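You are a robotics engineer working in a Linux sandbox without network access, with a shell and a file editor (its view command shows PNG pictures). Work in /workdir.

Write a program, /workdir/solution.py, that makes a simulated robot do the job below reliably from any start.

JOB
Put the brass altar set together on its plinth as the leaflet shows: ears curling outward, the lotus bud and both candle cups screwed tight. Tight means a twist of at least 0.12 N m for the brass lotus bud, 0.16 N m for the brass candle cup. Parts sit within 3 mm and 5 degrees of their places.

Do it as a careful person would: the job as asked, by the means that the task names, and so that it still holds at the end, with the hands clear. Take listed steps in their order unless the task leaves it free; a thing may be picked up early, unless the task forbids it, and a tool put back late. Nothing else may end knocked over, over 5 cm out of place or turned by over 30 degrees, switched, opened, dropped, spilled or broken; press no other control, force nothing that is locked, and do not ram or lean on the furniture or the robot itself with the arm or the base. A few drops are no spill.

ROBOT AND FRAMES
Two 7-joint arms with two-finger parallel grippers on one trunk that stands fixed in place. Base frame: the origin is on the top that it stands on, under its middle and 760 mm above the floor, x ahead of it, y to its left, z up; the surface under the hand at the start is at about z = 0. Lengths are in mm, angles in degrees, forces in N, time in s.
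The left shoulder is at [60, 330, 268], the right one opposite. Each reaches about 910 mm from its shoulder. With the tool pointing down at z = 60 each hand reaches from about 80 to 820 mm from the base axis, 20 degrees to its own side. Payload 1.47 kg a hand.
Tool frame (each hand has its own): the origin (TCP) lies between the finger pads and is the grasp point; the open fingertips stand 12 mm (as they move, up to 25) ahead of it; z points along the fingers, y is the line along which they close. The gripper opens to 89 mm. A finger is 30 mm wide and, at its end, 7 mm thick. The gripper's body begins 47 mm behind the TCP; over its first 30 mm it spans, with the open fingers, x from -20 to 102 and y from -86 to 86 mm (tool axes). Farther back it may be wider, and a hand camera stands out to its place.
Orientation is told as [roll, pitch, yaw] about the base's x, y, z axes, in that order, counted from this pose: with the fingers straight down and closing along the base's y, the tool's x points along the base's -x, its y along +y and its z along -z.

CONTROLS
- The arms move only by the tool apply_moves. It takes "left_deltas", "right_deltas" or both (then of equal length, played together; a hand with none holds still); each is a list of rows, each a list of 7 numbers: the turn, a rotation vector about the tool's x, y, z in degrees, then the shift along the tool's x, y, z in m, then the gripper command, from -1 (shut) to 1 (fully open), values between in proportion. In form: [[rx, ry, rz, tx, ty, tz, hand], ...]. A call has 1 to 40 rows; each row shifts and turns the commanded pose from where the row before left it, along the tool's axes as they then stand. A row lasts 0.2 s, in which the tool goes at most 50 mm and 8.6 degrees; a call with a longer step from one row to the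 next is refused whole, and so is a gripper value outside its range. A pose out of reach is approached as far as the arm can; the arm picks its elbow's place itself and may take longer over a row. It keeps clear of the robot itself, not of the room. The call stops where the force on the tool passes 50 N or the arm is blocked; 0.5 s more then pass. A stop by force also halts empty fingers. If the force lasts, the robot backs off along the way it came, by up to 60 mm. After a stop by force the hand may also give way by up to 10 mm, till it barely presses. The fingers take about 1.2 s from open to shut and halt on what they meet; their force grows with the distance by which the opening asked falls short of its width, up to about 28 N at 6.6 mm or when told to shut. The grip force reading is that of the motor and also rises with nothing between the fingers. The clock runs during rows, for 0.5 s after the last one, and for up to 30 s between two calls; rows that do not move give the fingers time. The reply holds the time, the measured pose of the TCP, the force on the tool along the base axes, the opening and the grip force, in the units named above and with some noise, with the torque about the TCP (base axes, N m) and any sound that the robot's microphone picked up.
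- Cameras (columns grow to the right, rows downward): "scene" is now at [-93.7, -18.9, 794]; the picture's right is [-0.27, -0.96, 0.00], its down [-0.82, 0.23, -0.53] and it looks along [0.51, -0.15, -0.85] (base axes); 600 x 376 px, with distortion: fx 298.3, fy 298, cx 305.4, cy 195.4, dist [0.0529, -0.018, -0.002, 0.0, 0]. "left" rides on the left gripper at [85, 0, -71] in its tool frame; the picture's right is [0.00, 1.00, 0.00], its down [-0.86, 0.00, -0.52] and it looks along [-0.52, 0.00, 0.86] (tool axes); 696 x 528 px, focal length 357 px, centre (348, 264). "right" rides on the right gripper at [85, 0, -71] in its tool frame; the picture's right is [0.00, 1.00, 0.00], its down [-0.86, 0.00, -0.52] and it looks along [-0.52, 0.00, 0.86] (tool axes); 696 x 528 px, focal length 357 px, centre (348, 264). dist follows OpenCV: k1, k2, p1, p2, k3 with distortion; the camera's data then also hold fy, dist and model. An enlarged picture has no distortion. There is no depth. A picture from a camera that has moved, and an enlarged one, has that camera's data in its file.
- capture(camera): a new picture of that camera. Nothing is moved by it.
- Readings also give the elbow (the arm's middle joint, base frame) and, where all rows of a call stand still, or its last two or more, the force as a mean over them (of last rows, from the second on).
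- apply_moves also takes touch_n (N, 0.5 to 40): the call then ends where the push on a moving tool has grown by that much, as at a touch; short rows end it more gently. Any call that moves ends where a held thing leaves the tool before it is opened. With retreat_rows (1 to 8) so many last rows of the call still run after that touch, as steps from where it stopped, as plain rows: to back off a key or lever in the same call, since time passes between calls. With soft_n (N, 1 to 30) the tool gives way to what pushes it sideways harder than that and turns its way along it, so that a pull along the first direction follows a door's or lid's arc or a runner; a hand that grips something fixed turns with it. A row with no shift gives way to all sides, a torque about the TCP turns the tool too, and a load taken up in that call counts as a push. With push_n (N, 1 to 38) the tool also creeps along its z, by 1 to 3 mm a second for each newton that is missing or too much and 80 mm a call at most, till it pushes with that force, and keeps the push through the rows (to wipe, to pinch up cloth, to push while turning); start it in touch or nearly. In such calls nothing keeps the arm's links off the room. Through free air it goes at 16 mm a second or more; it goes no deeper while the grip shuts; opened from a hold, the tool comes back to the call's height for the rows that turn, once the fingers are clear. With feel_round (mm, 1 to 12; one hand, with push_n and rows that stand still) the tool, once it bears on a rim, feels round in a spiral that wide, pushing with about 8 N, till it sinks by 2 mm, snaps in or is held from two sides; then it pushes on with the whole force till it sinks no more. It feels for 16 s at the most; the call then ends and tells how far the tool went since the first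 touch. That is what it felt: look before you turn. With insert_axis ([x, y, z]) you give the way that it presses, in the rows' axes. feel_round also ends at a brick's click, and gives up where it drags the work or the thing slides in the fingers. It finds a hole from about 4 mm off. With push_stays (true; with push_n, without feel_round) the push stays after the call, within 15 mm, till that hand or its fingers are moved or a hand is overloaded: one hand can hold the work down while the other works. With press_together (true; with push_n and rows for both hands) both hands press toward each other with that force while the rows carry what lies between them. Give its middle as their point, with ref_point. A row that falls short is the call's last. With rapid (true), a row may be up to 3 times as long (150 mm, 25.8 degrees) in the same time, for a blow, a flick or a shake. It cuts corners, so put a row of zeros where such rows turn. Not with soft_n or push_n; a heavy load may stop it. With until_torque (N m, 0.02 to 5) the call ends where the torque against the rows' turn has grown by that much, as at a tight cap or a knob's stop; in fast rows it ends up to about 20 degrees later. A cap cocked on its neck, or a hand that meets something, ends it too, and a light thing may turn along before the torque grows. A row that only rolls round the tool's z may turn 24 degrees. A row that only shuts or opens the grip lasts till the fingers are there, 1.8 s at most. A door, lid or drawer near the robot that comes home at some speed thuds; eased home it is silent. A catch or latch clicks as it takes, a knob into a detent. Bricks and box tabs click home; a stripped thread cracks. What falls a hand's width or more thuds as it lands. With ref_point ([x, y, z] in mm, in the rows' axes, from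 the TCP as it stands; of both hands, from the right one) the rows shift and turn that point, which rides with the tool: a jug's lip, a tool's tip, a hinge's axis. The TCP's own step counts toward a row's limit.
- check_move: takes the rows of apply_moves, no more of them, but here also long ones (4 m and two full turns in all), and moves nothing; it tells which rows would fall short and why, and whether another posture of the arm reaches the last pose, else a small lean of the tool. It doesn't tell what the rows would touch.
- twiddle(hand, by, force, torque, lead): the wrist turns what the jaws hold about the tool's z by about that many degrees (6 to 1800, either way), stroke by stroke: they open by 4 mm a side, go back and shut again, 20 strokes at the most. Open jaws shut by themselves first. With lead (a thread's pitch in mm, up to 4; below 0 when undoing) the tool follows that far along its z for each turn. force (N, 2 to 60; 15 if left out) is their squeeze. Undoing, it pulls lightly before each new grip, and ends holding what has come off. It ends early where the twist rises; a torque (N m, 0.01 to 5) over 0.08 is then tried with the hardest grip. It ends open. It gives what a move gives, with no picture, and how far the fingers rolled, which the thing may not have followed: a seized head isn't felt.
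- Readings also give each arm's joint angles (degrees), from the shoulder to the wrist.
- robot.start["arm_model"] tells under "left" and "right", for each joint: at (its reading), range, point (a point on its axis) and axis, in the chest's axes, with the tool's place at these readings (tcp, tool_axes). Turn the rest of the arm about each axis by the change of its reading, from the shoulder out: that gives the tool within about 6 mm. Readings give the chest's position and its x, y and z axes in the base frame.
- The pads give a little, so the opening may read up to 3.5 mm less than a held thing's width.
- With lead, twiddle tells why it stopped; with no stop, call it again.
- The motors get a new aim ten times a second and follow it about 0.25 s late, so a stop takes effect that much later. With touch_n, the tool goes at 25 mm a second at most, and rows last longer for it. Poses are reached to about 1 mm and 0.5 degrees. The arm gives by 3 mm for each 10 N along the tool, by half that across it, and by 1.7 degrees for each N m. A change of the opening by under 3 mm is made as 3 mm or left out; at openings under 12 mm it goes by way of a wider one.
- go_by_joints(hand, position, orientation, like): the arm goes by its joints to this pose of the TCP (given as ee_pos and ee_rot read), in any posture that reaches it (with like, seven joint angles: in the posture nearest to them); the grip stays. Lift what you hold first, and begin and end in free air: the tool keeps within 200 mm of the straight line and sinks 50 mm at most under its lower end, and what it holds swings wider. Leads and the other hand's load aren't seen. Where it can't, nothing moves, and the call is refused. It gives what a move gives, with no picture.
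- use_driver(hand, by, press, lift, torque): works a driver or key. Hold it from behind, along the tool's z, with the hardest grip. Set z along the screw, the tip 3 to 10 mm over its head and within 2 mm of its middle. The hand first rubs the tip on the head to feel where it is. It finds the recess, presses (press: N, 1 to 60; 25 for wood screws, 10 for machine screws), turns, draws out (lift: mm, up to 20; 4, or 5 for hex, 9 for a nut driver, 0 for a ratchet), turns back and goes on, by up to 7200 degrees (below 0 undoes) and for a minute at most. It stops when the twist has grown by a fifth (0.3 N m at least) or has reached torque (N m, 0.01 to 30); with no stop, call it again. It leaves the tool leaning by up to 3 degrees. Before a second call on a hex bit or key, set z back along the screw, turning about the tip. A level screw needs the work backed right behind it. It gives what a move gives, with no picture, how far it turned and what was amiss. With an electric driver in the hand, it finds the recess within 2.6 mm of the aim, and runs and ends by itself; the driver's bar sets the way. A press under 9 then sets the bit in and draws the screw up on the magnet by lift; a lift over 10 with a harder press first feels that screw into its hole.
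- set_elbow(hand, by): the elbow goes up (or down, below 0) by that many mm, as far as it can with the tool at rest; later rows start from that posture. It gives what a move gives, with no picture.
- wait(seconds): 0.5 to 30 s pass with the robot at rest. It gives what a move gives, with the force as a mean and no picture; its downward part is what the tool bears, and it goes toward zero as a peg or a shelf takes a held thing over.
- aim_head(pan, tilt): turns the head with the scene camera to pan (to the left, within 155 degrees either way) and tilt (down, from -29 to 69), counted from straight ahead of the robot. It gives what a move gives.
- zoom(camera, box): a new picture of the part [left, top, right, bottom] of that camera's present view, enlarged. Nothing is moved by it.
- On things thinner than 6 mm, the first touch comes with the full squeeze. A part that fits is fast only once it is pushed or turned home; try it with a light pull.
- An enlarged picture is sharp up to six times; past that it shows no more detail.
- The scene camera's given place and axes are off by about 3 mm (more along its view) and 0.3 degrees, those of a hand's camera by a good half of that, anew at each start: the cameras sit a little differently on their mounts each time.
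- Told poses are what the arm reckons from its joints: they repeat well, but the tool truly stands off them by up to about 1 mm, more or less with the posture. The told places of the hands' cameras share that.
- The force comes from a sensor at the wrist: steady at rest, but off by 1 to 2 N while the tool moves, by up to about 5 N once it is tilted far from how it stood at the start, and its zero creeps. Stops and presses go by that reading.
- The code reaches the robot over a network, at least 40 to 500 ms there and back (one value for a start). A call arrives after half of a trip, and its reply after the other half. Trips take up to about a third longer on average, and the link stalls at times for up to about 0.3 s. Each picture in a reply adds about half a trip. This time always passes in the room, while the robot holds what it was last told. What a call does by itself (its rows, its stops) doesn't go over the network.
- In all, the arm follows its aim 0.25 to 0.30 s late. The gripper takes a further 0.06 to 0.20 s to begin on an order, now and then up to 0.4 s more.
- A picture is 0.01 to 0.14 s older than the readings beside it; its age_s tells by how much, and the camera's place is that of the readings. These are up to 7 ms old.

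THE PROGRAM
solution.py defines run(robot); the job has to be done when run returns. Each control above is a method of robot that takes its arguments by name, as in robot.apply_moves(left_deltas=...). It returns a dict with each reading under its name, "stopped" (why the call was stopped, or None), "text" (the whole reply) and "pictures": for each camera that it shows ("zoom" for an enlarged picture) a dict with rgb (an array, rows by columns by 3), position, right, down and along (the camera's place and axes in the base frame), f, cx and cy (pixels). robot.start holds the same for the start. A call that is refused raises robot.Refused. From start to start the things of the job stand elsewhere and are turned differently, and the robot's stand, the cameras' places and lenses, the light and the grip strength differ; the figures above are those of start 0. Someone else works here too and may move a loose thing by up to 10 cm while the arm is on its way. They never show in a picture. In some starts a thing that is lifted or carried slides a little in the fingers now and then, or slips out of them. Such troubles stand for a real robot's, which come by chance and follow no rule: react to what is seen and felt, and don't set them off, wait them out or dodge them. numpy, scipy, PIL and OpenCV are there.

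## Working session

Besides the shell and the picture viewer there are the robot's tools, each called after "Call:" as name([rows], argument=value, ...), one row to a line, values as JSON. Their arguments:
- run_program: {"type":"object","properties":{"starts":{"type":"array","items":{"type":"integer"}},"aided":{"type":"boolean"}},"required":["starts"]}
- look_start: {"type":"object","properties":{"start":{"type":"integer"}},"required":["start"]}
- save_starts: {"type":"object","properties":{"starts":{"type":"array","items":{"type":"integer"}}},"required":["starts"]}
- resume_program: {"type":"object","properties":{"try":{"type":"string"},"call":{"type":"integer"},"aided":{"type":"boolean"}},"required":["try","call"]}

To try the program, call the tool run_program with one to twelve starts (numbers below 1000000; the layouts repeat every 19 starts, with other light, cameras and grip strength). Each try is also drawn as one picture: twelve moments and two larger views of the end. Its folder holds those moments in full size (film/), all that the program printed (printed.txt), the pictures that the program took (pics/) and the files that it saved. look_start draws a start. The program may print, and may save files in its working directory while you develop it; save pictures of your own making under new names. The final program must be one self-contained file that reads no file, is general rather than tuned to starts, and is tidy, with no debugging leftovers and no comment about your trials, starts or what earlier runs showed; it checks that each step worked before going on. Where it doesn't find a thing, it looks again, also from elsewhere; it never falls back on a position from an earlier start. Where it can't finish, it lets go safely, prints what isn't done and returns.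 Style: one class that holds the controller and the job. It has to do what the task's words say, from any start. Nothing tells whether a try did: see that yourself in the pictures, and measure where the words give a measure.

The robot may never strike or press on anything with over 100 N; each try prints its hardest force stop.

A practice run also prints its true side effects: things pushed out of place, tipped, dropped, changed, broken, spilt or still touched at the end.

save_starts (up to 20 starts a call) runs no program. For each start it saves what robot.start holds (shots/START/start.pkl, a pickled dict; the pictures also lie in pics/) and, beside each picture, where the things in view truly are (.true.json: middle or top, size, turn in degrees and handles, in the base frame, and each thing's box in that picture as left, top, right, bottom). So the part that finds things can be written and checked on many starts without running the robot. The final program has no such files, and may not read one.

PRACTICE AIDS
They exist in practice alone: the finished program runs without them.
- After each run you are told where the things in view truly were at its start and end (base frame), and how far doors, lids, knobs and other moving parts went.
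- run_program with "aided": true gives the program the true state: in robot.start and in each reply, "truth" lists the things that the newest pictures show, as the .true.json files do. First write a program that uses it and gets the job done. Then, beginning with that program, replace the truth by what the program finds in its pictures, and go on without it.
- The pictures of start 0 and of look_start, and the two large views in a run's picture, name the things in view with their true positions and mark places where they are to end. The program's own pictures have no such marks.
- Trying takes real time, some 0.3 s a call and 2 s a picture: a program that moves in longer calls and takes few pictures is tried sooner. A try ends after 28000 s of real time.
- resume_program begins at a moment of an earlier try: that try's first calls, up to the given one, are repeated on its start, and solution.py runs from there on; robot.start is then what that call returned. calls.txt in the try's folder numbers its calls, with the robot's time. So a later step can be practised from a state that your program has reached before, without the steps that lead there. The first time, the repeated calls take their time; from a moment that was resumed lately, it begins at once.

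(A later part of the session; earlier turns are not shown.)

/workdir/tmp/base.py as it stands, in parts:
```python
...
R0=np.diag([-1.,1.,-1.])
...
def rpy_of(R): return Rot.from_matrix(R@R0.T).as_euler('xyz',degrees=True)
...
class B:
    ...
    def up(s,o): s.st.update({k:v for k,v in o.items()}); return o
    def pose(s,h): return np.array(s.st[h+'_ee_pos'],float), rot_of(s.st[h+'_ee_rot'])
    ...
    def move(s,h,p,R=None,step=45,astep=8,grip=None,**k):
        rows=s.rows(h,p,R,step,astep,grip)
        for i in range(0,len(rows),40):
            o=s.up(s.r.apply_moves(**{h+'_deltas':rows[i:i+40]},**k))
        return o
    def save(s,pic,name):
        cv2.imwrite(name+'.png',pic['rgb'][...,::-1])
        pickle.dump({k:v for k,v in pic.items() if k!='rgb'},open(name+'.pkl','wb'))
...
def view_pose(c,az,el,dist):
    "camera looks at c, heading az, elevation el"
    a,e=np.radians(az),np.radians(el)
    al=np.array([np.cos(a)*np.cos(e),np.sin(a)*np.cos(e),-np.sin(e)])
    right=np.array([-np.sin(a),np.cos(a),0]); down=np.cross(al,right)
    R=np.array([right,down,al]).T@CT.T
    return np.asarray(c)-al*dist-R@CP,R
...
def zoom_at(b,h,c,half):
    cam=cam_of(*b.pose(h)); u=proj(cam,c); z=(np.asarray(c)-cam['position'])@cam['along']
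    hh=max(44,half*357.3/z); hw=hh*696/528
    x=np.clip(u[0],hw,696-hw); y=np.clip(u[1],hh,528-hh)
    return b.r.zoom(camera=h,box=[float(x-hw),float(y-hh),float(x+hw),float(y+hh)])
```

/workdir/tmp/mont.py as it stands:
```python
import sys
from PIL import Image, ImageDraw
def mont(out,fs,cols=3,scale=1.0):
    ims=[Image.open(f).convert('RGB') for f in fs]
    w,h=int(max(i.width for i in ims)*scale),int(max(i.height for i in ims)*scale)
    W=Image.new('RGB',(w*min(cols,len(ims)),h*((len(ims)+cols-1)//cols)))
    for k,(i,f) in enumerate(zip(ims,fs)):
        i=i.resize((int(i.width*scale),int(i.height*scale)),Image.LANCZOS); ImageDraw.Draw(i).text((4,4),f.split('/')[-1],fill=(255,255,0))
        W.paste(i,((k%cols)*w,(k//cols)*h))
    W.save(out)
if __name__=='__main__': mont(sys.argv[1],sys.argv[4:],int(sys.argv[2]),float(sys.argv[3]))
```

View /workdir/tmp/a.png

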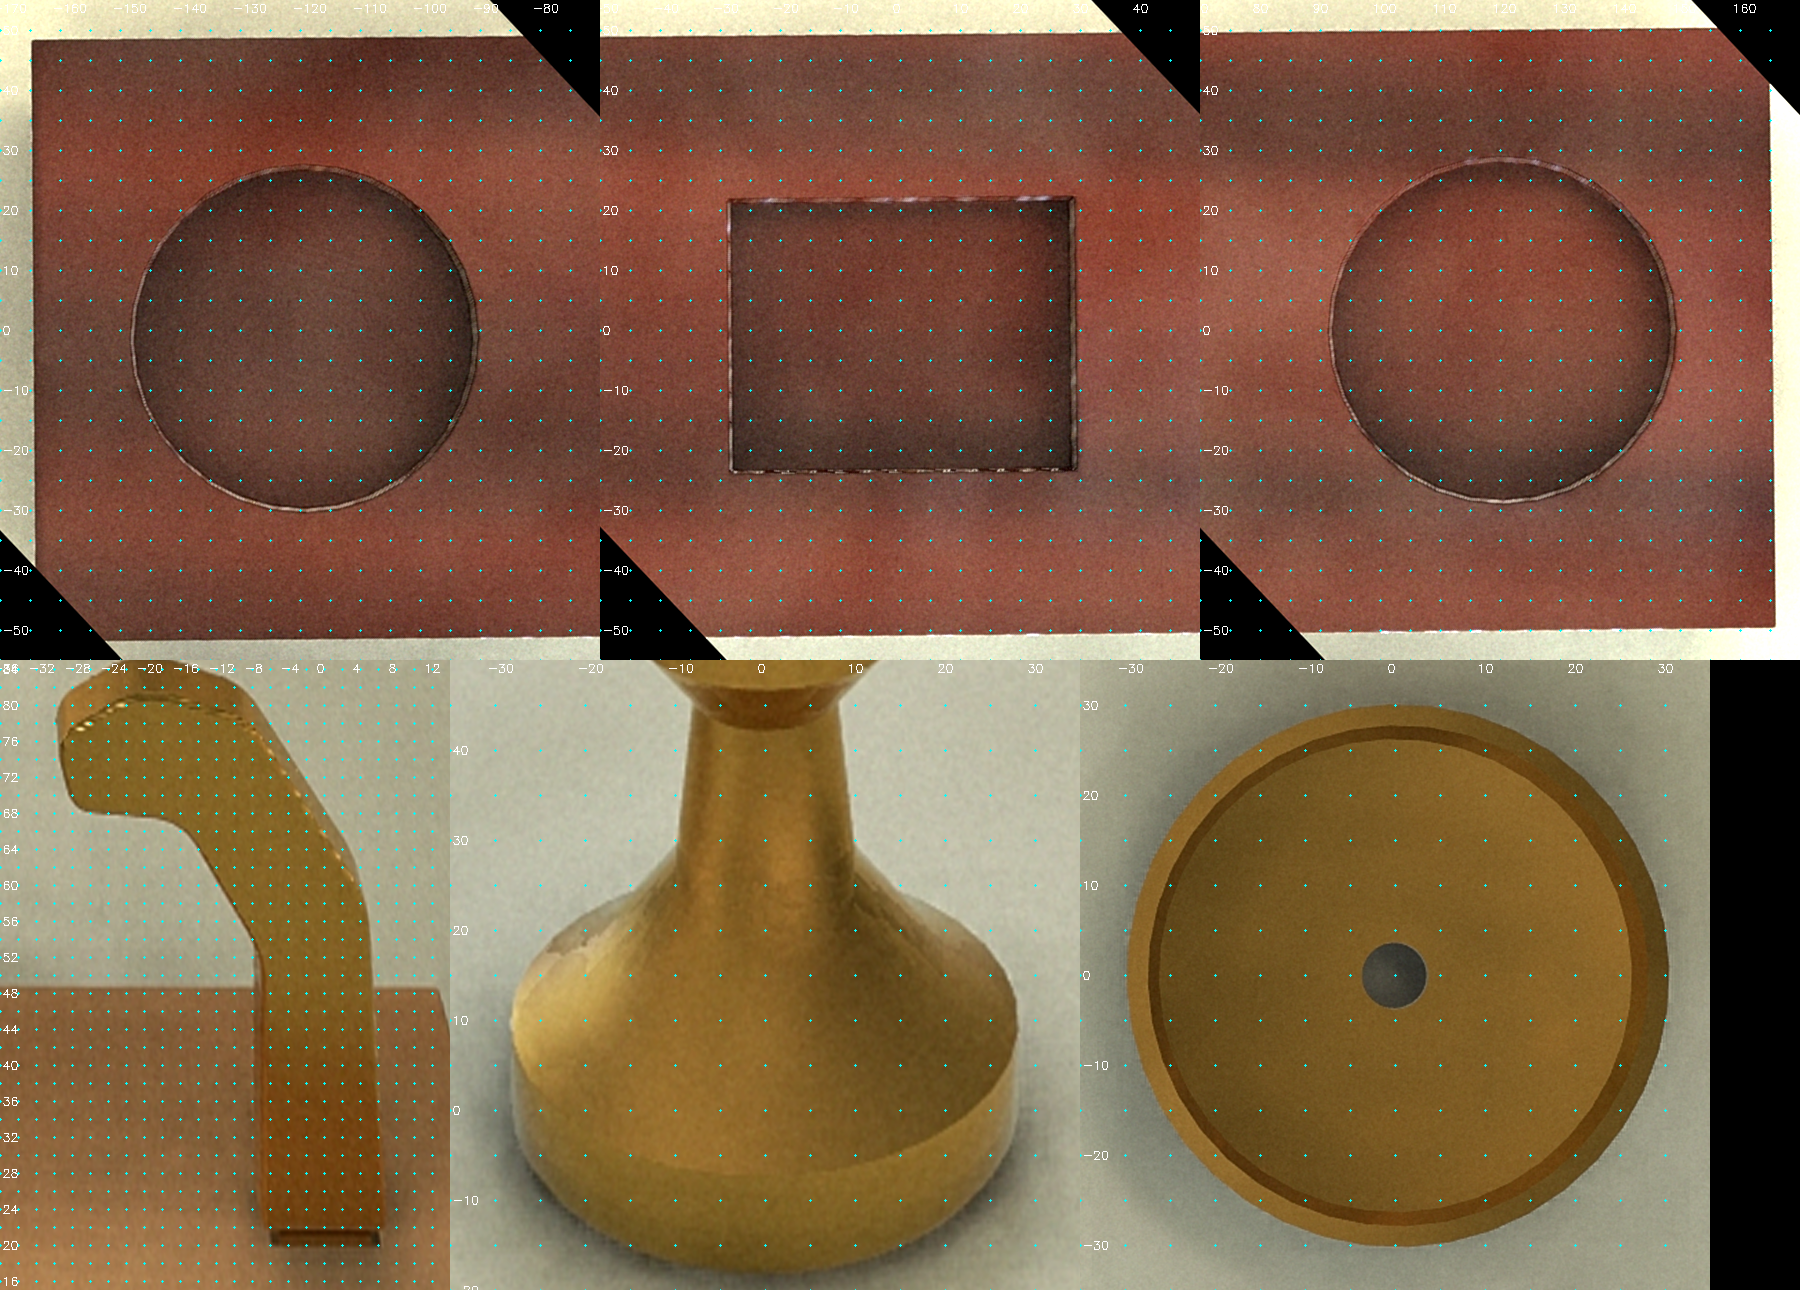

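```bash
cd /workdir; cat >> tmp/base.py <<'E'
def Rz(a): return Rot.from_euler('z',a,degrees=True).as_matrix()
def Ry(a): return Rot.from_euler('y',a,degrees=True).as_matrix()
def tool(yaw,lean=0): return Rz(yaw)@Ry(-lean)@R0   # lean>0: fingers point toward heading
def tip(w): return 12+np.sqrt(55**2-(35.465-(89-w)/2)**2)-42.04
def cmd(w): return float(np.clip(w/89*2-1,-1,1))
class Arm:
    def __init__(s,m,chest):
        s.at=np.array(m['at']);s.rng=np.array(m['range']);s.pt=np.array(m['point'])+chest;s.ax=np.array(m['axis']);s.ax/=np.linalg.norm(s.ax,axis=1)[:,None]
        s.tcp=np.array(m['tcp'])+chest;s.R=np.array(m['tool_axes']).T
    def fk(s,q):
        R=np.eye(3);t=np.zeros(3);P=[];A=[]
        for i in range(7):
            P.append(R@s.pt[i]+t);A.append(R@s.ax[i])
            Q=cv2.Rodrigues(s.ax[i]*np.radians(q[i]-s.at[i]))[0]
            t=t+R@(s.pt[i]-Q@s.pt[i]);R=R@Q
        return R@s.tcp+t,R@s.R,np.array(P),np.array(A)
    def ik(s,p,R,q):
        q=np.array(q,float)
        for _ in range(100):
            a,B,P,A=s.fk(q)
            e=np.r_[(p-a)/300,Rot.from_matrix(R@B.T).as_rotvec()]
            J=np.vstack([np.cross(A,a-P).T/300,A.T]); Ji=J.T@np.linalg.inv(J@J.T+1e-4*np.eye(6))
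            g=np.zeros(7);g[2]=-np.radians(q[2])
            d=np.degrees(Ji@e+(np.eye(7)-Ji@J)@g*.5); q+=d*min(1,15/abs(d).max())
        q[6]=(q[6]+180)%360-180
        return q,np.linalg.norm(e)
class B2(B):
    def __init__(s,robot):
        super().__init__(robot)
        s.arm={h:Arm(robot.start['arm_model'][h],np.array(robot.start['chest position'])) for h in('left','right')} if 'arm_model' in robot.start else None
    def log(s,h,tag=''):
        t=s.st; print(f"[{tag}] t={t['t']} {h[0]} p={t[h+'_ee_pos']} r={t[h+'_ee_rot']} F={t[h+'_wrist_force']} T={t[h+'_wrist_torque']} w={t[h+'_opening']} g={t[h+'_grasp_force']} q={[round(x) for x in t[h+'_joint angles']]} stop={t['stopped']}", [l for l in t['text'].split('\n') if not l.startswith(('left','right','chest','head','t:'))])
    def jump(s,h,p,R):
        a=s.arm[h];p=np.array(p,float);az=np.degrees(np.arctan2(*(p-a.pt[0])[1::-1]))*a.ax[0][2]
        q,e=a.ik(p,R,[az,0,0,100,0,80,0])
        s.up(s.r.go_by_joints(hand=h,position=list(map(float,p)),orientation=list(map(float,rpy_of(R))),like=list(map(float,q))));s.log(h,'jump')
    def g(s,h,w,n=1):
        s.grip[h]=cmd(w); s.up(s.r.apply_moves(**{h+'_deltas':[[0,0,0,0,0,0,s.grip[h]]]*n}));s.log(h,'grip')
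    def go(s,h,p,R=None,tag='go',**k): s.move(h,p,R,**k); s.log(h,tag)
    def dz(s,h,d,tag='dz',**k): s.go(h,s.pose(h)[0]+[0,0,d],None,tag,**k)
    def snap(s,name,h=None):
        if h: s.save(s.r.capture(camera=h)['pictures'][h],name+'_'+h)
    def watch(s,name,c,half=60,h='left'):
        o=zoom_at(s,h,c,half); s.save(o['pictures']['zoom'],name); 
        print('   truth',name,[(t['name'][6:],t['centre'],t['yaw'],t['tilt']) for t in o.get('truth',[]) if 'leaflet' not in t['name']])
E
cat tmp/base.py > solution.py; cat >> solution.py <<'E'
def run(robot):
    b=B2(robot); h='right'
    pc=np.array([399.2,-109.9,0]); u=Rz(-42.95)[:,0]
    S=pc+u*120
    b.go('left',[400,200,400])
    p,R=view_pose(S+[0,0,100],-40,28,520); b.jump('left',p,R)
    # stick
    Y=50
    b.jump(h,[393.6,-435.1,260],tool(Y)); b.g(h,50)
    b.go(h,[393.6,-435.1,112],tool(Y),step=25); b.snap('s_pre',h); b.g(h,0); b.snap('s_grip',h)
    b.dz(h,140,step=25); b.up(robot.wait(seconds=1)); b.log(h,'weigh'); b.snap('s_lift',h)
    b.go(h,S+[0,0,250],tool(Y)); b.go(h,S+[0,0,112+42],tool(Y),step=25); b.snap('s_hover',h); b.watch('s_hover',S+[0,0,60],80)
    b.dz(h,-25,'touch',step=2,touch_n=5); b.watch('s_down',S+[0,0,60],80)
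    b.up(robot.apply_moves(right_deltas=[[0,0,0,0,0,0,-1]]*3,push_n=10,feel_round=3)); b.log(h,'feel'); b.watch('s_felt',S+[0,0,60],80)
    b.g(h,50); b.dz(h,110); b.watch('s_done',S+[0,0,80],80)
    # pan
    b.go(h,[322.7,-274.3,250],tool(Y),grip=cmd(80)); b.go(h,[322.7,-274.3,24],tool(Y),step=25); b.g(h,0); b.snap('p_grip',h)
    b.dz(h,220,step=25); b.up(robot.wait(seconds=1)); b.log(h,'weigh')
    b.go(h,S+[0,0,250],tool(Y)); b.go(h,S+[0,0,24+123+24+8],tool(Y),step=25); b.snap('p_hover',h); b.watch('p_hover',S+[0,0,140],50)
    b.dz(h,-35,'touch',step=2,touch_n=3); b.watch('p_down',S+[0,0,140],50)
    b.up(robot.apply_moves(right_deltas=[[0,0,0,0,0,0,-1]]*3,push_n=8,feel_round=3)); b.log(h,'feel'); b.watch('p_felt',S+[0,0,140],50)
    b.g(h,75); b.dz(h,100); b.watch('p_done',S+[0,0,140],50)
    # cup 1, axis heading -45.2, tilt 83
    ax=Rz(-45.2)@Ry(83)[:,2]; c=np.array([534.4,-472.65,13.2])+ax*8
    R1=tool(-45.2+180,40)
    P=c-R1[:,2]*17
    b.go(h,P-R1[:,2]*60+[0,0,150],R1,grip=cmd(50)); b.go(h,P-R1[:,2]*30,R1,step=25); b.snap('c_pre',h); b.go(h,P,R1,step=5,touch_n=5); b.g(h,0); b.snap('c_grip',h)
    p,R=b.pose(h); o=np.array([534.4,-472.65,13.2])-ax*20; ot=R.T@(o-p)
    R2=tool(-45.2+180,40-83)
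    b.dz(h,80,step=20); b.snap('c_lift',h)
    T=np.array([470,-430,0.])
    b.go(h,T+[0,0,60]-R2@ot,R2); b.snap('c_turned',h); b.go(h,T+[0,0,8]-R2@ot,R2,step=15); b.dz(h,-14,'touch',step=1.5,touch_n=2); b.snap('c_stood',h)
    b.g(h,50); b.go(h,b.pose(h)[0]-R2[:,2]*50,R2,step=15); b.snap('c_free',h); b.dz(h,100); b.go(h,T+[0,0,130],tool(Y)); b.watch('c_top',T+[0,0,20],40,'right')
E
```

```text
(no output)
```

Call:
run_program(starts=[0], aided=true)

```text
start 0: the program ran to its end; ended at 121 s after 58 calls; force stops 0; side effects: none; picture: runs/005_start0/film.png
truly, at the start (base frame, mm): rosewood plinth middle [400.0, -109.0, 16.0], turned -43.0 degrees; brass censer middle [223.0, -115.0, 47.0], turned 137.0 degrees; brass ear middle [202.0, 104.0, 44.0], turned -60.0 degrees; brass ear middle [235.0, 48.0, 44.0], turned -60.0 degrees; censer lid middle [511.0, -354.0, 23.0], turned 173.0 degrees; brass drip pan middle [323.0, -274.0, 8.0], turned 128.0 degrees; brass candlestick middle [395.0, -435.0, 62.0], turned 143.0 degrees; brass drip pan middle [621.0, -409.0, 8.0], turned -21.0 degrees; brass lotus bud middle [411.0, -250.0, 13.0], turned 116.0 degrees; brass candle cup middle [302.0, -445.0, 13.0], turned -12.0 degrees; brass candle cup middle [535.0, -472.0, 13.0], turned 45.0 degrees; altar set leaflet middle [552.0, 87.0, 133.0], turned -42.0 degrees; blue plug middle [624.0, -513.0, 7.0], turned -43.0 degrees; slotted block middle [217.0, 79.0, 11.0], turned -60.0 degrees; yellow plug middle [653.0, -540.0, 7.0], turned -43.0 degrees
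truly, at the end (base frame, mm): rosewood plinth middle [400.0, -109.0, 16.0], turned -43.0 degrees; brass censer middle [223.0, -115.0, 47.0], turned 137.0 degrees; brass ear middle [202.0, 104.0, 44.0], turned -60.0 degrees; brass ear middle [235.0, 48.0, 44.0], turned -60.0 degrees; censer lid middle [511.0, -354.0, 23.0], turned 173.0 degrees; brass drip pan middle [490.0, -191.0, 138.0], turned 128.0 degrees; brass candlestick middle [489.0, -190.0, 87.0], turned 148.0 degrees; brass drip pan middle [621.0, -409.0, 8.0], turned -21.0 degrees; brass lotus bud middle [411.0, -250.0, 13.0], turned 116.0 degrees; brass candle cup middle [299.0, -444.0, 13.0], turned -12.0 degrees; brass candle cup middle [470.0, -428.0, 20.0], turned 45.0 degrees; blue plug middle [624.0, -513.0, 7.0], turned -43.0 degrees; yellow plug middle [653.0, -540.0, 7.0], turned -43.0 degrees; slotted block middle [217.0, 79.0, 11.0], turned -60.0 degrees; left party speaker middle [835.0, -411.0, 87.0], turned -43.0 degrees; altar set leaflet middle [552.0, 87.0, 133.0], turned -42.0 degrees
 29.6] r=[0.1, -40.1, 134.6] F=[-2.0, -0.6, 4.9] T=[0.04, 0.17, 0.03] w=26.5 g=27.8 q=[-27, 55, 5, 69, 10, 94, 19] stop=None []
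[dz] t=103.7 r p=[547.3, -486.0, 107.4] r=[0.0, -40.1, 134.7] F=[-0.4, 0.0, -1.5] T=[0.04, -0.01, -0.04] w=26.5 g=28.2 q=[-28, 49, 5, 67, 11, 102, 21] stop=None []
[go] t=107.1 r p=[460.0, -419.3, 101.0] r=[-0.2, 42.9, 134.9] F=[-0.2, -0.2, -0.3] T=[0.08, 0.03, 0.03] w=26.5 g=28.2 q=[-16, -6, 8, 154, -100, 24, 131] stop=None []
[go] t=109.2 r p=[460.3, -421.0, 49.4] r=[0.3, 43.1, 134.7] F=[-0.2, -0.1, 0.0] T=[0.08, 0.04, 0.03] w=26.5 g=28.0 q=[-15, 5, 9, 151, -114, 29, 146] stop=None []
[touch] t=111.5 r p=[460.7, -420.5, 41.6] r=[0.4, 43.1, 134.8] F=[0.0, -0.1, 1.1] T=[0.09, 0.03, 0.04] w=26.5 g=28.0 q=[-15, 7, 9, 151, -115, 30, 148] stop=stopped in row 8 (right hand): the force on the tool changed by as much as was asked; the commanded pose now lies on the row's line, as far along as the tool got ["stopped in row 8 (right hand): the force on the tool changed by as much as was asked; the commanded pose now lies on the row's line, as far along as the tool got"]
[grip] t=113.3 r p=[460.6, -420.6, 41.5] r=[0.4, 43.1, 134.7] F=[-0.1, -0.1, 0.9] T=[0.08, 0.05, 0.01] w=49.7 g=0.0 q=[-15, 7, 9, 151, -115, 30, 148] stop=None []
[go] t=115.0 r p=[436.0, -396.6, 78.1] r=[-0.2, 42.8, 134.8] F=[-0.1, 0.0, 0.8] T=[0.06, 0.03, 0.02] w=49.7 g=0.1 q=[-14, -6, 10, 158, -103, 27, 139] stop=None []
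[dz] t=116.9 r p=[435.4, -395.9, 178.6] r=[-0.3, 42.7, 134.7] F=[-0.1, -0.2, 0.4] T=[0.05, 0.01, 0.03] w=49.7 g=0.0 q=[-9, -28, 6, 162, -66, 27, 98] stop=None []
[go] t=120.9 r p=[470.2, -430.3, 128.8] r=[-0.2, -0.1, 50.0] F=[0.2, 0.1, 0.2] T=[-0.01, 0.03, 0.01] w=49.7 g=0.0 q=[-10, -1, -4, 136, 0, 45, 116] stop=None []
   truth c_top [('od plinth', [400.0, -109.0, 16.0], -43.0, 0), ('censer', [223.0, -115.0, 47.0], 137.0, 0), ('ear', [202.0, 104.0, 44.0], -60.0, 0), ('ear', [235.0, 48.0, 44.0], -60.0, 0), (' lid', [511.0, -354.0, 23.0], 173.0, 0), ('drip pan', [490.0, -191.0, 138.0], 128.0, 0), ('candlestick', [489.0, -190.0, 87.0], 148.0, 0), ('drip pan', [621.0, -409.0, 8.0], -21.0, 0), ('lotus bud', [411.0, -250.0, 13.0], 116.0, 90), ('candle cup', [299.0, -444.0, 13.0], -12.0, 83), ('candle cup', [470.0, -428.0, 20.0], 45.0, 0), ('lug', [624.0, -513.0, 7.0], -43.0, 90), (' plug', [653.0, -540.0, 7.0], -43.0, 90), ('plug', [683.0, -568.0, 7.0], -43.0, 90), ('d block', [217.0, 79.0, 11.0], -60.0, 0), ('arty speaker', [835.0, -411.0, 87.0], -43.0, 0)]
```

```bash
cd /workdir; R=runs/005_start0; grep -v truth $R/printed.txt | cut -c1-260 | head -32; python3 tmp/mont.py tmp/a.png 4 0.65 $R/s_grip_right.png $R/s_hover_right.png $R/s_down.png $R/s_done.png $R/p_grip_right.png $R/p_hover_right.png $R/p_down.png $R/p_done.png $R/c_pre_right.png $R/c_grip_right.png $R/c_stood_right.png $R/c_top.png
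```

```text
[go] t=2.1 l p=[399.7, 200.0, 399.3] r=[-0.2, -0.1, 0.1] F=[-0.1, -0.1, -0.1] T=[0.01, 0.0, 0.01] w=88.7 g=0.1 q=[-10, -23, 24, 109, 9, 92, -168] stop=None []
[jump] t=4.8 l p=[218.6, 33.6, 326.9] r=[0.2, -31.2, -40.1] F=[-0.6, 0.5, 0.2] T=[-0.06, -0.05, -0.01] w=88.7 g=0.0 q=[71, -51, 0, 152, -19, 54, -142] stop=None []
[jump] t=6.6 r p=[393.3, -435.3, 260.1] r=[0.0, -0.1, 50.0] F=[0.0, 0.1, 0.0] T=[-0.02, 0.0, 0.0] w=88.7 g=0.1 q=[-18, -25, 0, 135, 0, 69, 112] stop=None []
[grip] t=8.2 r p=[393.2, -435.4, 259.8] r=[0.1, -0.1, 50.1] F=[-0.1, 0.0, 0.1] T=[0.0, -0.03, 0.0] w=50.0 g=0.1 q=[-18, -25, 0, 136, 0, 69, 112] stop=None []
[go] t=10.3 r p=[394.0, -435.3, 112.1] r=[0.1, 0.0, 50.1] F=[-0.2, 0.3, -0.1] T=[-0.04, -0.02, 0.01] w=50.0 g=0.1 q=[-18, -12, 1, 151, 0, 41, 112] stop=None []
[grip] t=12.3 r p=[394.0, -435.5, 112.4] r=[0.1, 0.0, 50.1] F=[0.2, -0.2, 0.0] T=[0.01, 0.0, 0.01] w=23.6 g=27.8 q=[-18, -12, 1, 151, 0, 41, 112] stop=None []
[dz] t=14.7 r p=[394.2, -435.0, 252.5] r=[0.1, -0.1, 50.1] F=[0.0, 0.1, -3.4] T=[-0.03, -0.02, 0.01] w=23.6 g=27.4 q=[-19, -24, 1, 136, 0, 68, 112] stop=None []
[weigh] t=16.5 r p=[394.3, -435.0, 252.3] r=[0.1, -0.1, 50.1] F=[-0.1, 0.2, -3.5] T=[-0.04, -0.03, 0.01] w=23.6 g=28.1 q=[-19, -24, 1, 136, 0, 68, 112] stop=None []
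[go] t=19.7 r p=[487.1, -192.6, 249.3] r=[-0.1, 0.4, 49.9] F=[-0.1, 0.2, -3.3] T=[-0.05, -0.02, 0.01] w=23.6 g=28.2 q=[-7, -5, 24, 118, 2, 66, 146] stop=None []
[go] t=22.1 r p=[488.5, -190.7, 153.7] r=[-0.3, -0.1, 49.9] F=[0.0, 0.4, -3.4] T=[-0.05, 0.0, 0.0] w=23.6 g=27.4 q=[-6, 2, 25, 128, -1, 50, 149] stop=None []
[touch] t=26.0 r p=[488.2, -190.3, 137.5] r=[-0.2, -0.1, 49.9] F=[-0.2, -0.2, -2.1] T=[-0.03, 0.02, 0.01] w=23.6 g=28.1 q=[-6, 3, 25, 129, -2, 48, 150] stop=stopped in row 11 (right hand): the force on the tool changed by as much as was asked; the commanded po
[feel] t=43.8 r p=[488.3, -191.2, 136.8] r=[-0.5, -0.1, 51.0] F=[2.0, 0.0, 3.7] T=[-0.1, -0.05, 0.02] w=23.6 g=28.4 q=[-5, 3, 24, 130, -2, 47, 149] stop=None ['the right tool went since the first touch: [-0.9, -1.0, -1.0]']
[grip] t=46.4 r p=[487.1, -191.2, 136.8] r=[-0.4, -0.1, 51.0] F=[0.0, 0.1, 0.2] T=[-0.02, 0.0, 0.0] w=49.7 g=0.1 q=[-5, 3, 24, 130, -2, 47, 149] stop=None []
[dz] t=47.9 r p=[486.8, -191.4, 244.3] r=[-0.1, -0.4, 50.3] F=[0.1, 0.1, -0.1] T=[-0.02, 0.02, 0.0] w=49.7 g=0.1 q=[-5, -5, 22, 120, 2, 65, 146] stop=None []
[go] t=50.1 r p=[322.2, -274.0, 249.1] r=[-0.3, -0.2, 49.9] F=[0.0, 0.3, 0.0] T=[-0.05, -0.01, -0.01] w=79.6 g=0.2 q=[-4, -44, 13, 149, 9, 74, 133] stop=None []
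[go] t=53.0 r p=[321.5, -275.4, 24.9] r=[0.3, 0.5, 49.8] F=[0.0, 0.2, 0.1] T=[-0.03, 0.0, 0.0] w=79.6 g=0.0 q=[-7, -11, 22, 169, 11, 22, 135] stop=None []
[grip] t=55.2 r p=[321.5, -275.4, 25.1] r=[0.3, 0.5, 49.8] F=[0.0, 0.3, 0.3] T=[-0.02, -0.02, -0.01] w=58.0 g=26.7 q=[-7, -11, 22, 169, 11, 22, 135] stop=None []
[dz] t=58.3 r p=[321.0, -275.0, 244.9] r=[0.3, 0.4, 49.9] F=[0.3, 0.5, -1.0] T=[-0.07, 0.03, 0.0] w=58.0 g=27.3 q=[-5, -43, 13, 149, 9, 74, 132] stop=None []
[weigh] t=60.0 r p=[321.1, -274.8, 244.6] r=[0.3, 0.4, 49.9] F=[0.3, 0.6, -0.9] T=[-0.09, 0.04, -0.01] w=58.0 g=27.6 q=[-5, -43, 13, 149, 10, 74, 132] stop=None []
[go] t=62.7 r p=[487.0, -192.5, 250.7] r=[0.2, 0.1, 49.9] F=[-0.1, 0.0, -0.8] T=[0.01, -0.02, -0.01] w=58.0 g=27.3 q=[-8, -5, 25, 118, 2, 66, 146] stop=None []
[go] t=64.9 r p=[487.1, -191.0, 178.3] r=[-0.3, -0.1, 50.3] F=[0.0, -0.1, -0.8] T=[0.01, 0.0, 0.0] w=58.0 g=27.2 q=[-7, -1, 25, 126, 0, 54, 148] stop=None []
[touch] t=69.3 r p=[487.6, -191.7, 155.4] r=[-0.3, 0.0, 50.3] F=[-0.9, -0.9, 0.7] T=[-0.01, 0.01, 0.0] w=58.0 g=27.1 q=[-7, 1, 25, 128, -1, 50, 148] stop=stopped in row 14 (right hand): the force on the tool changed by as much as was asked; the commanded pose 
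[feel] t=87.2 r p=[488.8, -192.9, 155.0] r=[-0.3, -0.6, 49.2] F=[0.5, 2.1, 5.0] T=[0.08, 0.0, -0.01] w=58.0 g=27.3 q=[-6, 1, 24, 128, -1, 50, 149] stop=None ['the right tool went since the first touch: [0.6, -1.4, -0.8]']
[grip] t=89.8 r p=[488.7, -193.1, 154.9] r=[-0.2, -0.6, 49.2] F=[-0.1, 0.1, -0.1] T=[-0.01, -0.02, 0.0] w=75.2 g=0.1 q=[-6, 1, 24, 128, 0, 50, 149] stop=None []
[dz] t=91.2 r p=[487.9, -194.3, 251.1] r=[-0.4, -0.2, 50.2] F=[0.1, 0.2, -0.1] T=[-0.02, 0.01, 0.0] w=75.2 g=0.1 q=[-6, -6, 23, 119, 2, 66, 146] stop=None []
[go] t=95.2 r p=[571.6, -504.0, 223.8] r=[1.2, -39.0, 131.8] F=[-0.2, 0.0, -0.3] T=[0.02, 0.0, -0.01] w=50.0 g=0.0 q=[-28, 62, 9, 24, 10, 129, 30] stop=None []
[go] t=97.4 r p=[561.3, -499.4, 49.9] r=[0.0, -39.9, 134.8] F=[0.4, -0.2, -0.1] T=[0.02, 0.06, 0.01] w=50.4 g=0.1 q=[-28, 58, 5, 60, 10, 99, 20] stop=None []
[go] t=99.9 r p=[547.4, -485.1, 28.0] r=[0.0, -39.9, 134.8] F=[0.3, -0.2, 0.2] T=[0.08, 0.04, -0.03] w=50.0 g=0.1 q=[-27, 55, 5, 70, 10, 93, 19] stop=None []
[grip] t=101.7 r p=[547.8, -486.6, 29.6] r=[0.1, -40.1, 134.6] F=[-2.0, -0.6, 4.9] T=[0.04, 0.17, 0.03] w=26.5 g=27.8 q=[-27, 55, 5, 69, 10, 94, 19] stop=None []
[dz] t=103.7 r p=[547.3, -486.0, 107.4] r=[0.0, -40.1, 134.7] F=[-0.4, 0.0, -1.5] T=[0.04, -0.01, -0.04] w=26.5 g=28.2 q=[-28, 49, 5, 67, 11, 102, 21] stop=None []
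[go] t=107.1 r p=[460.0, -419.3, 101.0] r=[-0.2, 42.9, 134.9] F=[-0.2, -0.2, -0.3] T=[0.08, 0.03, 0.03] w=26.5 g=28.2 q=[-16, -6, 8, 154, -100, 24, 131] stop=None []
[go] t=109.2 r p=[460.3, -421.0, 49.4] r=[0.3, 43.1, 134.7] F=[-0.2, -0.1, 0.0] T=[0.08, 0.04, 0.03] w=26.5 g=28.0 q=[-15, 5, 9, 151, -114, 29, 146] stop=None []
```

View /workdir/tmp/a.png

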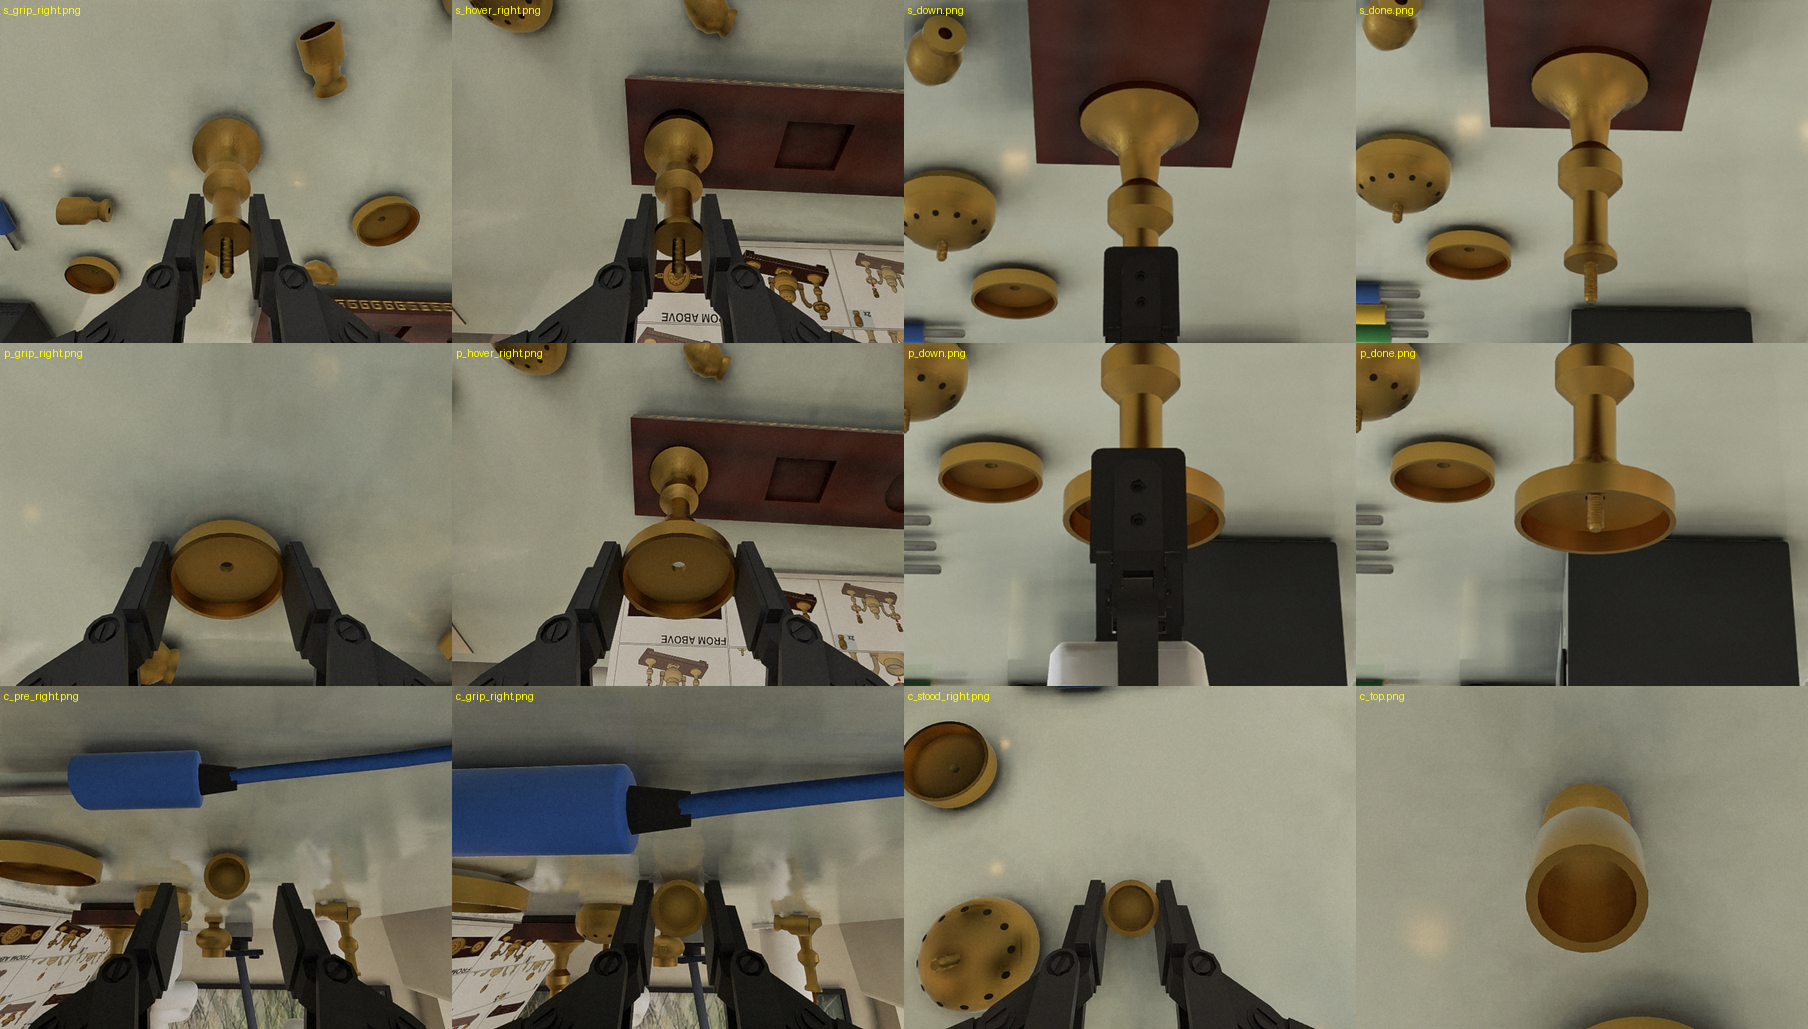

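```bash
cd /workdir; tail -3 runs/005_start0/calls.txt; cat tmp/base.py > solution.py; cat >> solution.py <<'E'
def fine(b,h,p,R,n=3):
    for i in range(n):
        b.move(h,p,R)
        b.up(b.r.wait(seconds=0.5))
        if np.linalg.norm(b.pose(h)[0]-p)<.25: break
    b.log(h,'fine')
def run(robot):
    print(robot.start.keys())
    b=B2(robot); h='right'; Y=50; b.grip[h]=cmd(50)
    S=np.array([487.8,-191.,0]); T=np.array([469.5,-428.5,0])
    b.go(h,T+[0,0,47],tool(Y),step=20); fine(b,h,T+[0,0,47],tool(Y)); b.g(h,0); b.snap('c_grip',h)
    b.dz(h,170,step=25); b.go(h,S+[0,0,215],tool(Y)); b.go(h,S+[0,0,47+148+4],tool(Y),step=10); fine(b,h,S+[0,0,47+148+4],tool(Y)); b.snap('c_hover',h); b.watch('c_hover',S+[0,0,155],35)
    b.dz(h,-20,'touch',step=1,touch_n=2); b.watch('c_down',S+[0,0,155],35)
    b.up(robot.apply_moves(right_deltas=[[0,0,0,0,0,0,-1]]*3,push_n=5,feel_round=2)); b.log(h,'feel'); b.watch('c_felt',S+[0,0,155],35)
    for i in range(3):
        b.up(robot.twiddle(hand=h,by=720,force=15,torque=0.2,lead=1.0)); b.log(h,'twiddle'); b.watch(f'c_tw{i}',S+[0,0,155],35)
E
```

```text
56 116.9 s apply_moves
57 120.9 s apply_moves
58 121.1 s zoom
```

Call:
resume_program(try="runs/005_start0", call=57, aided=true)

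```text
start 0: the program ran to its end; ended at 316 s after 30 calls; force stops 0; side effects: none; picture: runs/006_start0/film.png
truly, at the start (base frame, mm): rosewood plinth middle [400.0, -109.0, 16.0], turned -43.0 degrees; brass censer middle [223.0, -115.0, 47.0], turned 137.0 degrees; brass ear middle [202.0, 104.0, 44.0], turned -60.0 degrees; brass ear middle [235.0, 48.0, 44.0], turned -60.0 degrees; censer lid middle [511.0, -354.0, 23.0], turned 173.0 degrees; brass drip pan middle [323.0, -274.0, 8.0], turned 128.0 degrees; brass candlestick middle [395.0, -435.0, 62.0], turned 143.0 degrees; brass drip pan middle [621.0, -409.0, 8.0], turned -21.0 degrees; brass lotus bud middle [411.0, -250.0, 13.0], turned 116.0 degrees; brass candle cup middle [302.0, -445.0, 13.0], turned -12.0 degrees; brass candle cup middle [535.0, -472.0, 13.0], turned 45.0 degrees; altar set leaflet middle [552.0, 87.0, 133.0], turned -42.0 degrees; blue plug middle [624.0, -513.0, 7.0], turned -43.0 degrees; slotted block middle [217.0, 79.0, 11.0], turned -60.0 degrees; yellow plug middle [653.0, -540.0, 7.0], turned -43.0 degrees
truly, at the end (base frame, mm): rosewood plinth middle [400.0, -109.0, 16.0], turned -43.0 degrees; brass censer middle [223.0, -115.0, 47.0], turned 137.0 degrees; brass ear middle [202.0, 104.0, 44.0], turned -60.0 degrees; brass ear middle [235.0, 48.0, 44.0], turned -60.0 degrees; censer lid middle [511.0, -354.0, 23.0], turned 173.0 degrees; brass drip pan middle [489.0, -190.0, 138.0], turned 131.0 degrees; brass candlestick middle [489.0, -190.0, 87.0], turned 151.0 degrees; brass drip pan middle [621.0, -409.0, 8.0], turned -21.0 degrees; brass lotus bud middle [411.0, -250.0, 13.0], turned 116.0 degrees; brass candle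 cup middle [299.0, -444.0, 13.0], turned -12.0 degrees; brass candle cup middle [489.0, -190.0, 155.0], turned 46.0 degrees; altar set leaflet middle [552.0, 87.0, 133.0], turned -42.0 degrees; slotted block middle [217.0, 79.0, 11.0], turned -60.0 degrees; blue plug middle [624.0, -513.0, 7.0], turned -43.0 degrees; left party speaker middle [835.0, -411.0, 87.0], turned -43.0 degrees; yellow plug middle [653.0, -540.0, 7.0], turned -43.0 degrees
49.2] F=[0.3, -0.2, 0.1] T=[0.03, 0.06, 0.0] w=39.2 g=0.0 q=[7, 0, 10, 125, 1, 56, 148] stop=None ['fingers rolled: 720.0', 'strokes: 5']
   truth c_tw0 [('od plinth', [400.0, -109.0, 16.0], -43.0, 0), ('censer', [223.0, -115.0, 47.0], 137.0, 0), ('ear', [202.0, 104.0, 44.0], -60.0, 0), ('ear', [235.0, 48.0, 44.0], -60.0, 0), (' lid', [511.0, -354.0, 23.0], 173.0, 0), ('drip pan', [490.0, -190.0, 138.0], 118.0, 0), ('candlestick', [490.0, -190.0, 87.0], 138.0, 0), ('drip pan', [621.0, -409.0, 8.0], -21.0, 0), ('lotus bud', [411.0, -250.0, 13.0], 116.0, 90), ('candle cup', [490.0, -190.0, 157.0], 45.0, 0), ('d block', [217.0, 79.0, 11.0], -60.0, 0), ('lug', [624.0, -513.0, 7.0], -43.0, 90), ('arty speaker', [835.0, -411.0, 87.0], -43.0, 0), (' plug', [653.0, -540.0, 7.0], -43.0, 90)]
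[twiddle] t=263.5 r p=[489.9, -191.5, 181.7] r=[0.0, -0.6, 49.1] F=[0.4, 0.1, 0.6] T=[-0.01, 0.06, 0.0] w=39.2 g=0.0 q=[8, -1, 9, 126, 0, 54, 148] stop=None ['fingers rolled: 720.0', 'strokes: 5']
   truth c_tw1 [('od plinth', [400.0, -109.0, 16.0], -43.0, 0), ('censer', [223.0, -115.0, 47.0], 137.0, 0), ('ear', [202.0, 104.0, 44.0], -60.0, 0), ('ear', [235.0, 48.0, 44.0], -60.0, 0), (' lid', [511.0, -354.0, 23.0], 173.0, 0), ('drip pan', [490.0, -190.0, 138.0], 100.0, 0), ('candlestick', [489.0, -190.0, 87.0], 120.0, 0), ('drip pan', [621.0, -409.0, 8.0], -21.0, 0), ('lotus bud', [411.0, -250.0, 13.0], 116.0, 90), ('candle cup', [489.0, -190.0, 155.0], 46.0, 0), ('d block', [217.0, 79.0, 11.0], -60.0, 0), ('lug', [624.0, -513.0, 7.0], -43.0, 90), ('arty speaker', [835.0, -411.0, 87.0], -43.0, 0), (' plug', [653.0, -540.0, 7.0], -43.0, 90)]
[twiddle] t=315.3 r p=[489.8, -191.0, 181.4] r=[0.1, -0.1, 49.1] F=[0.2, 0.2, 0.2] T=[-0.03, 0.03, 0.0] w=38.9 g=0.1 q=[8, 0, 10, 125, 0, 55, 149] stop=None ['fingers rolled: 720.0', 'strokes: 5']
   truth c_tw2 [('od plinth', [400.0, -109.0, 16.0], -43.0, 0), ('censer', [223.0, -115.0, 47.0], 137.0, 0), ('ear', [202.0, 104.0, 44.0], -60.0, 0), ('ear', [235.0, 48.0, 44.0], -60.0, 0), (' lid', [511.0, -354.0, 23.0], 173.0, 0), ('drip pan', [489.0, -190.0, 138.0], 131.0, 0), ('candlestick', [489.0, -190.0, 87.0], 151.0, 0), ('drip pan', [621.0, -409.0, 8.0], -21.0, 0), ('lotus bud', [411.0, -250.0, 13.0], 116.0, 90), ('candle cup', [489.0, -190.0, 155.0], 46.0, 0), ('d block', [217.0, 79.0, 11.0], -60.0, 0), ('lug', [624.0, -513.0, 7.0], -43.0, 90), ('arty speaker', [835.0, -411.0, 87.0], -43.0, 0), (' plug', [653.0, -540.0, 7.0], -43.0, 90)]
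```

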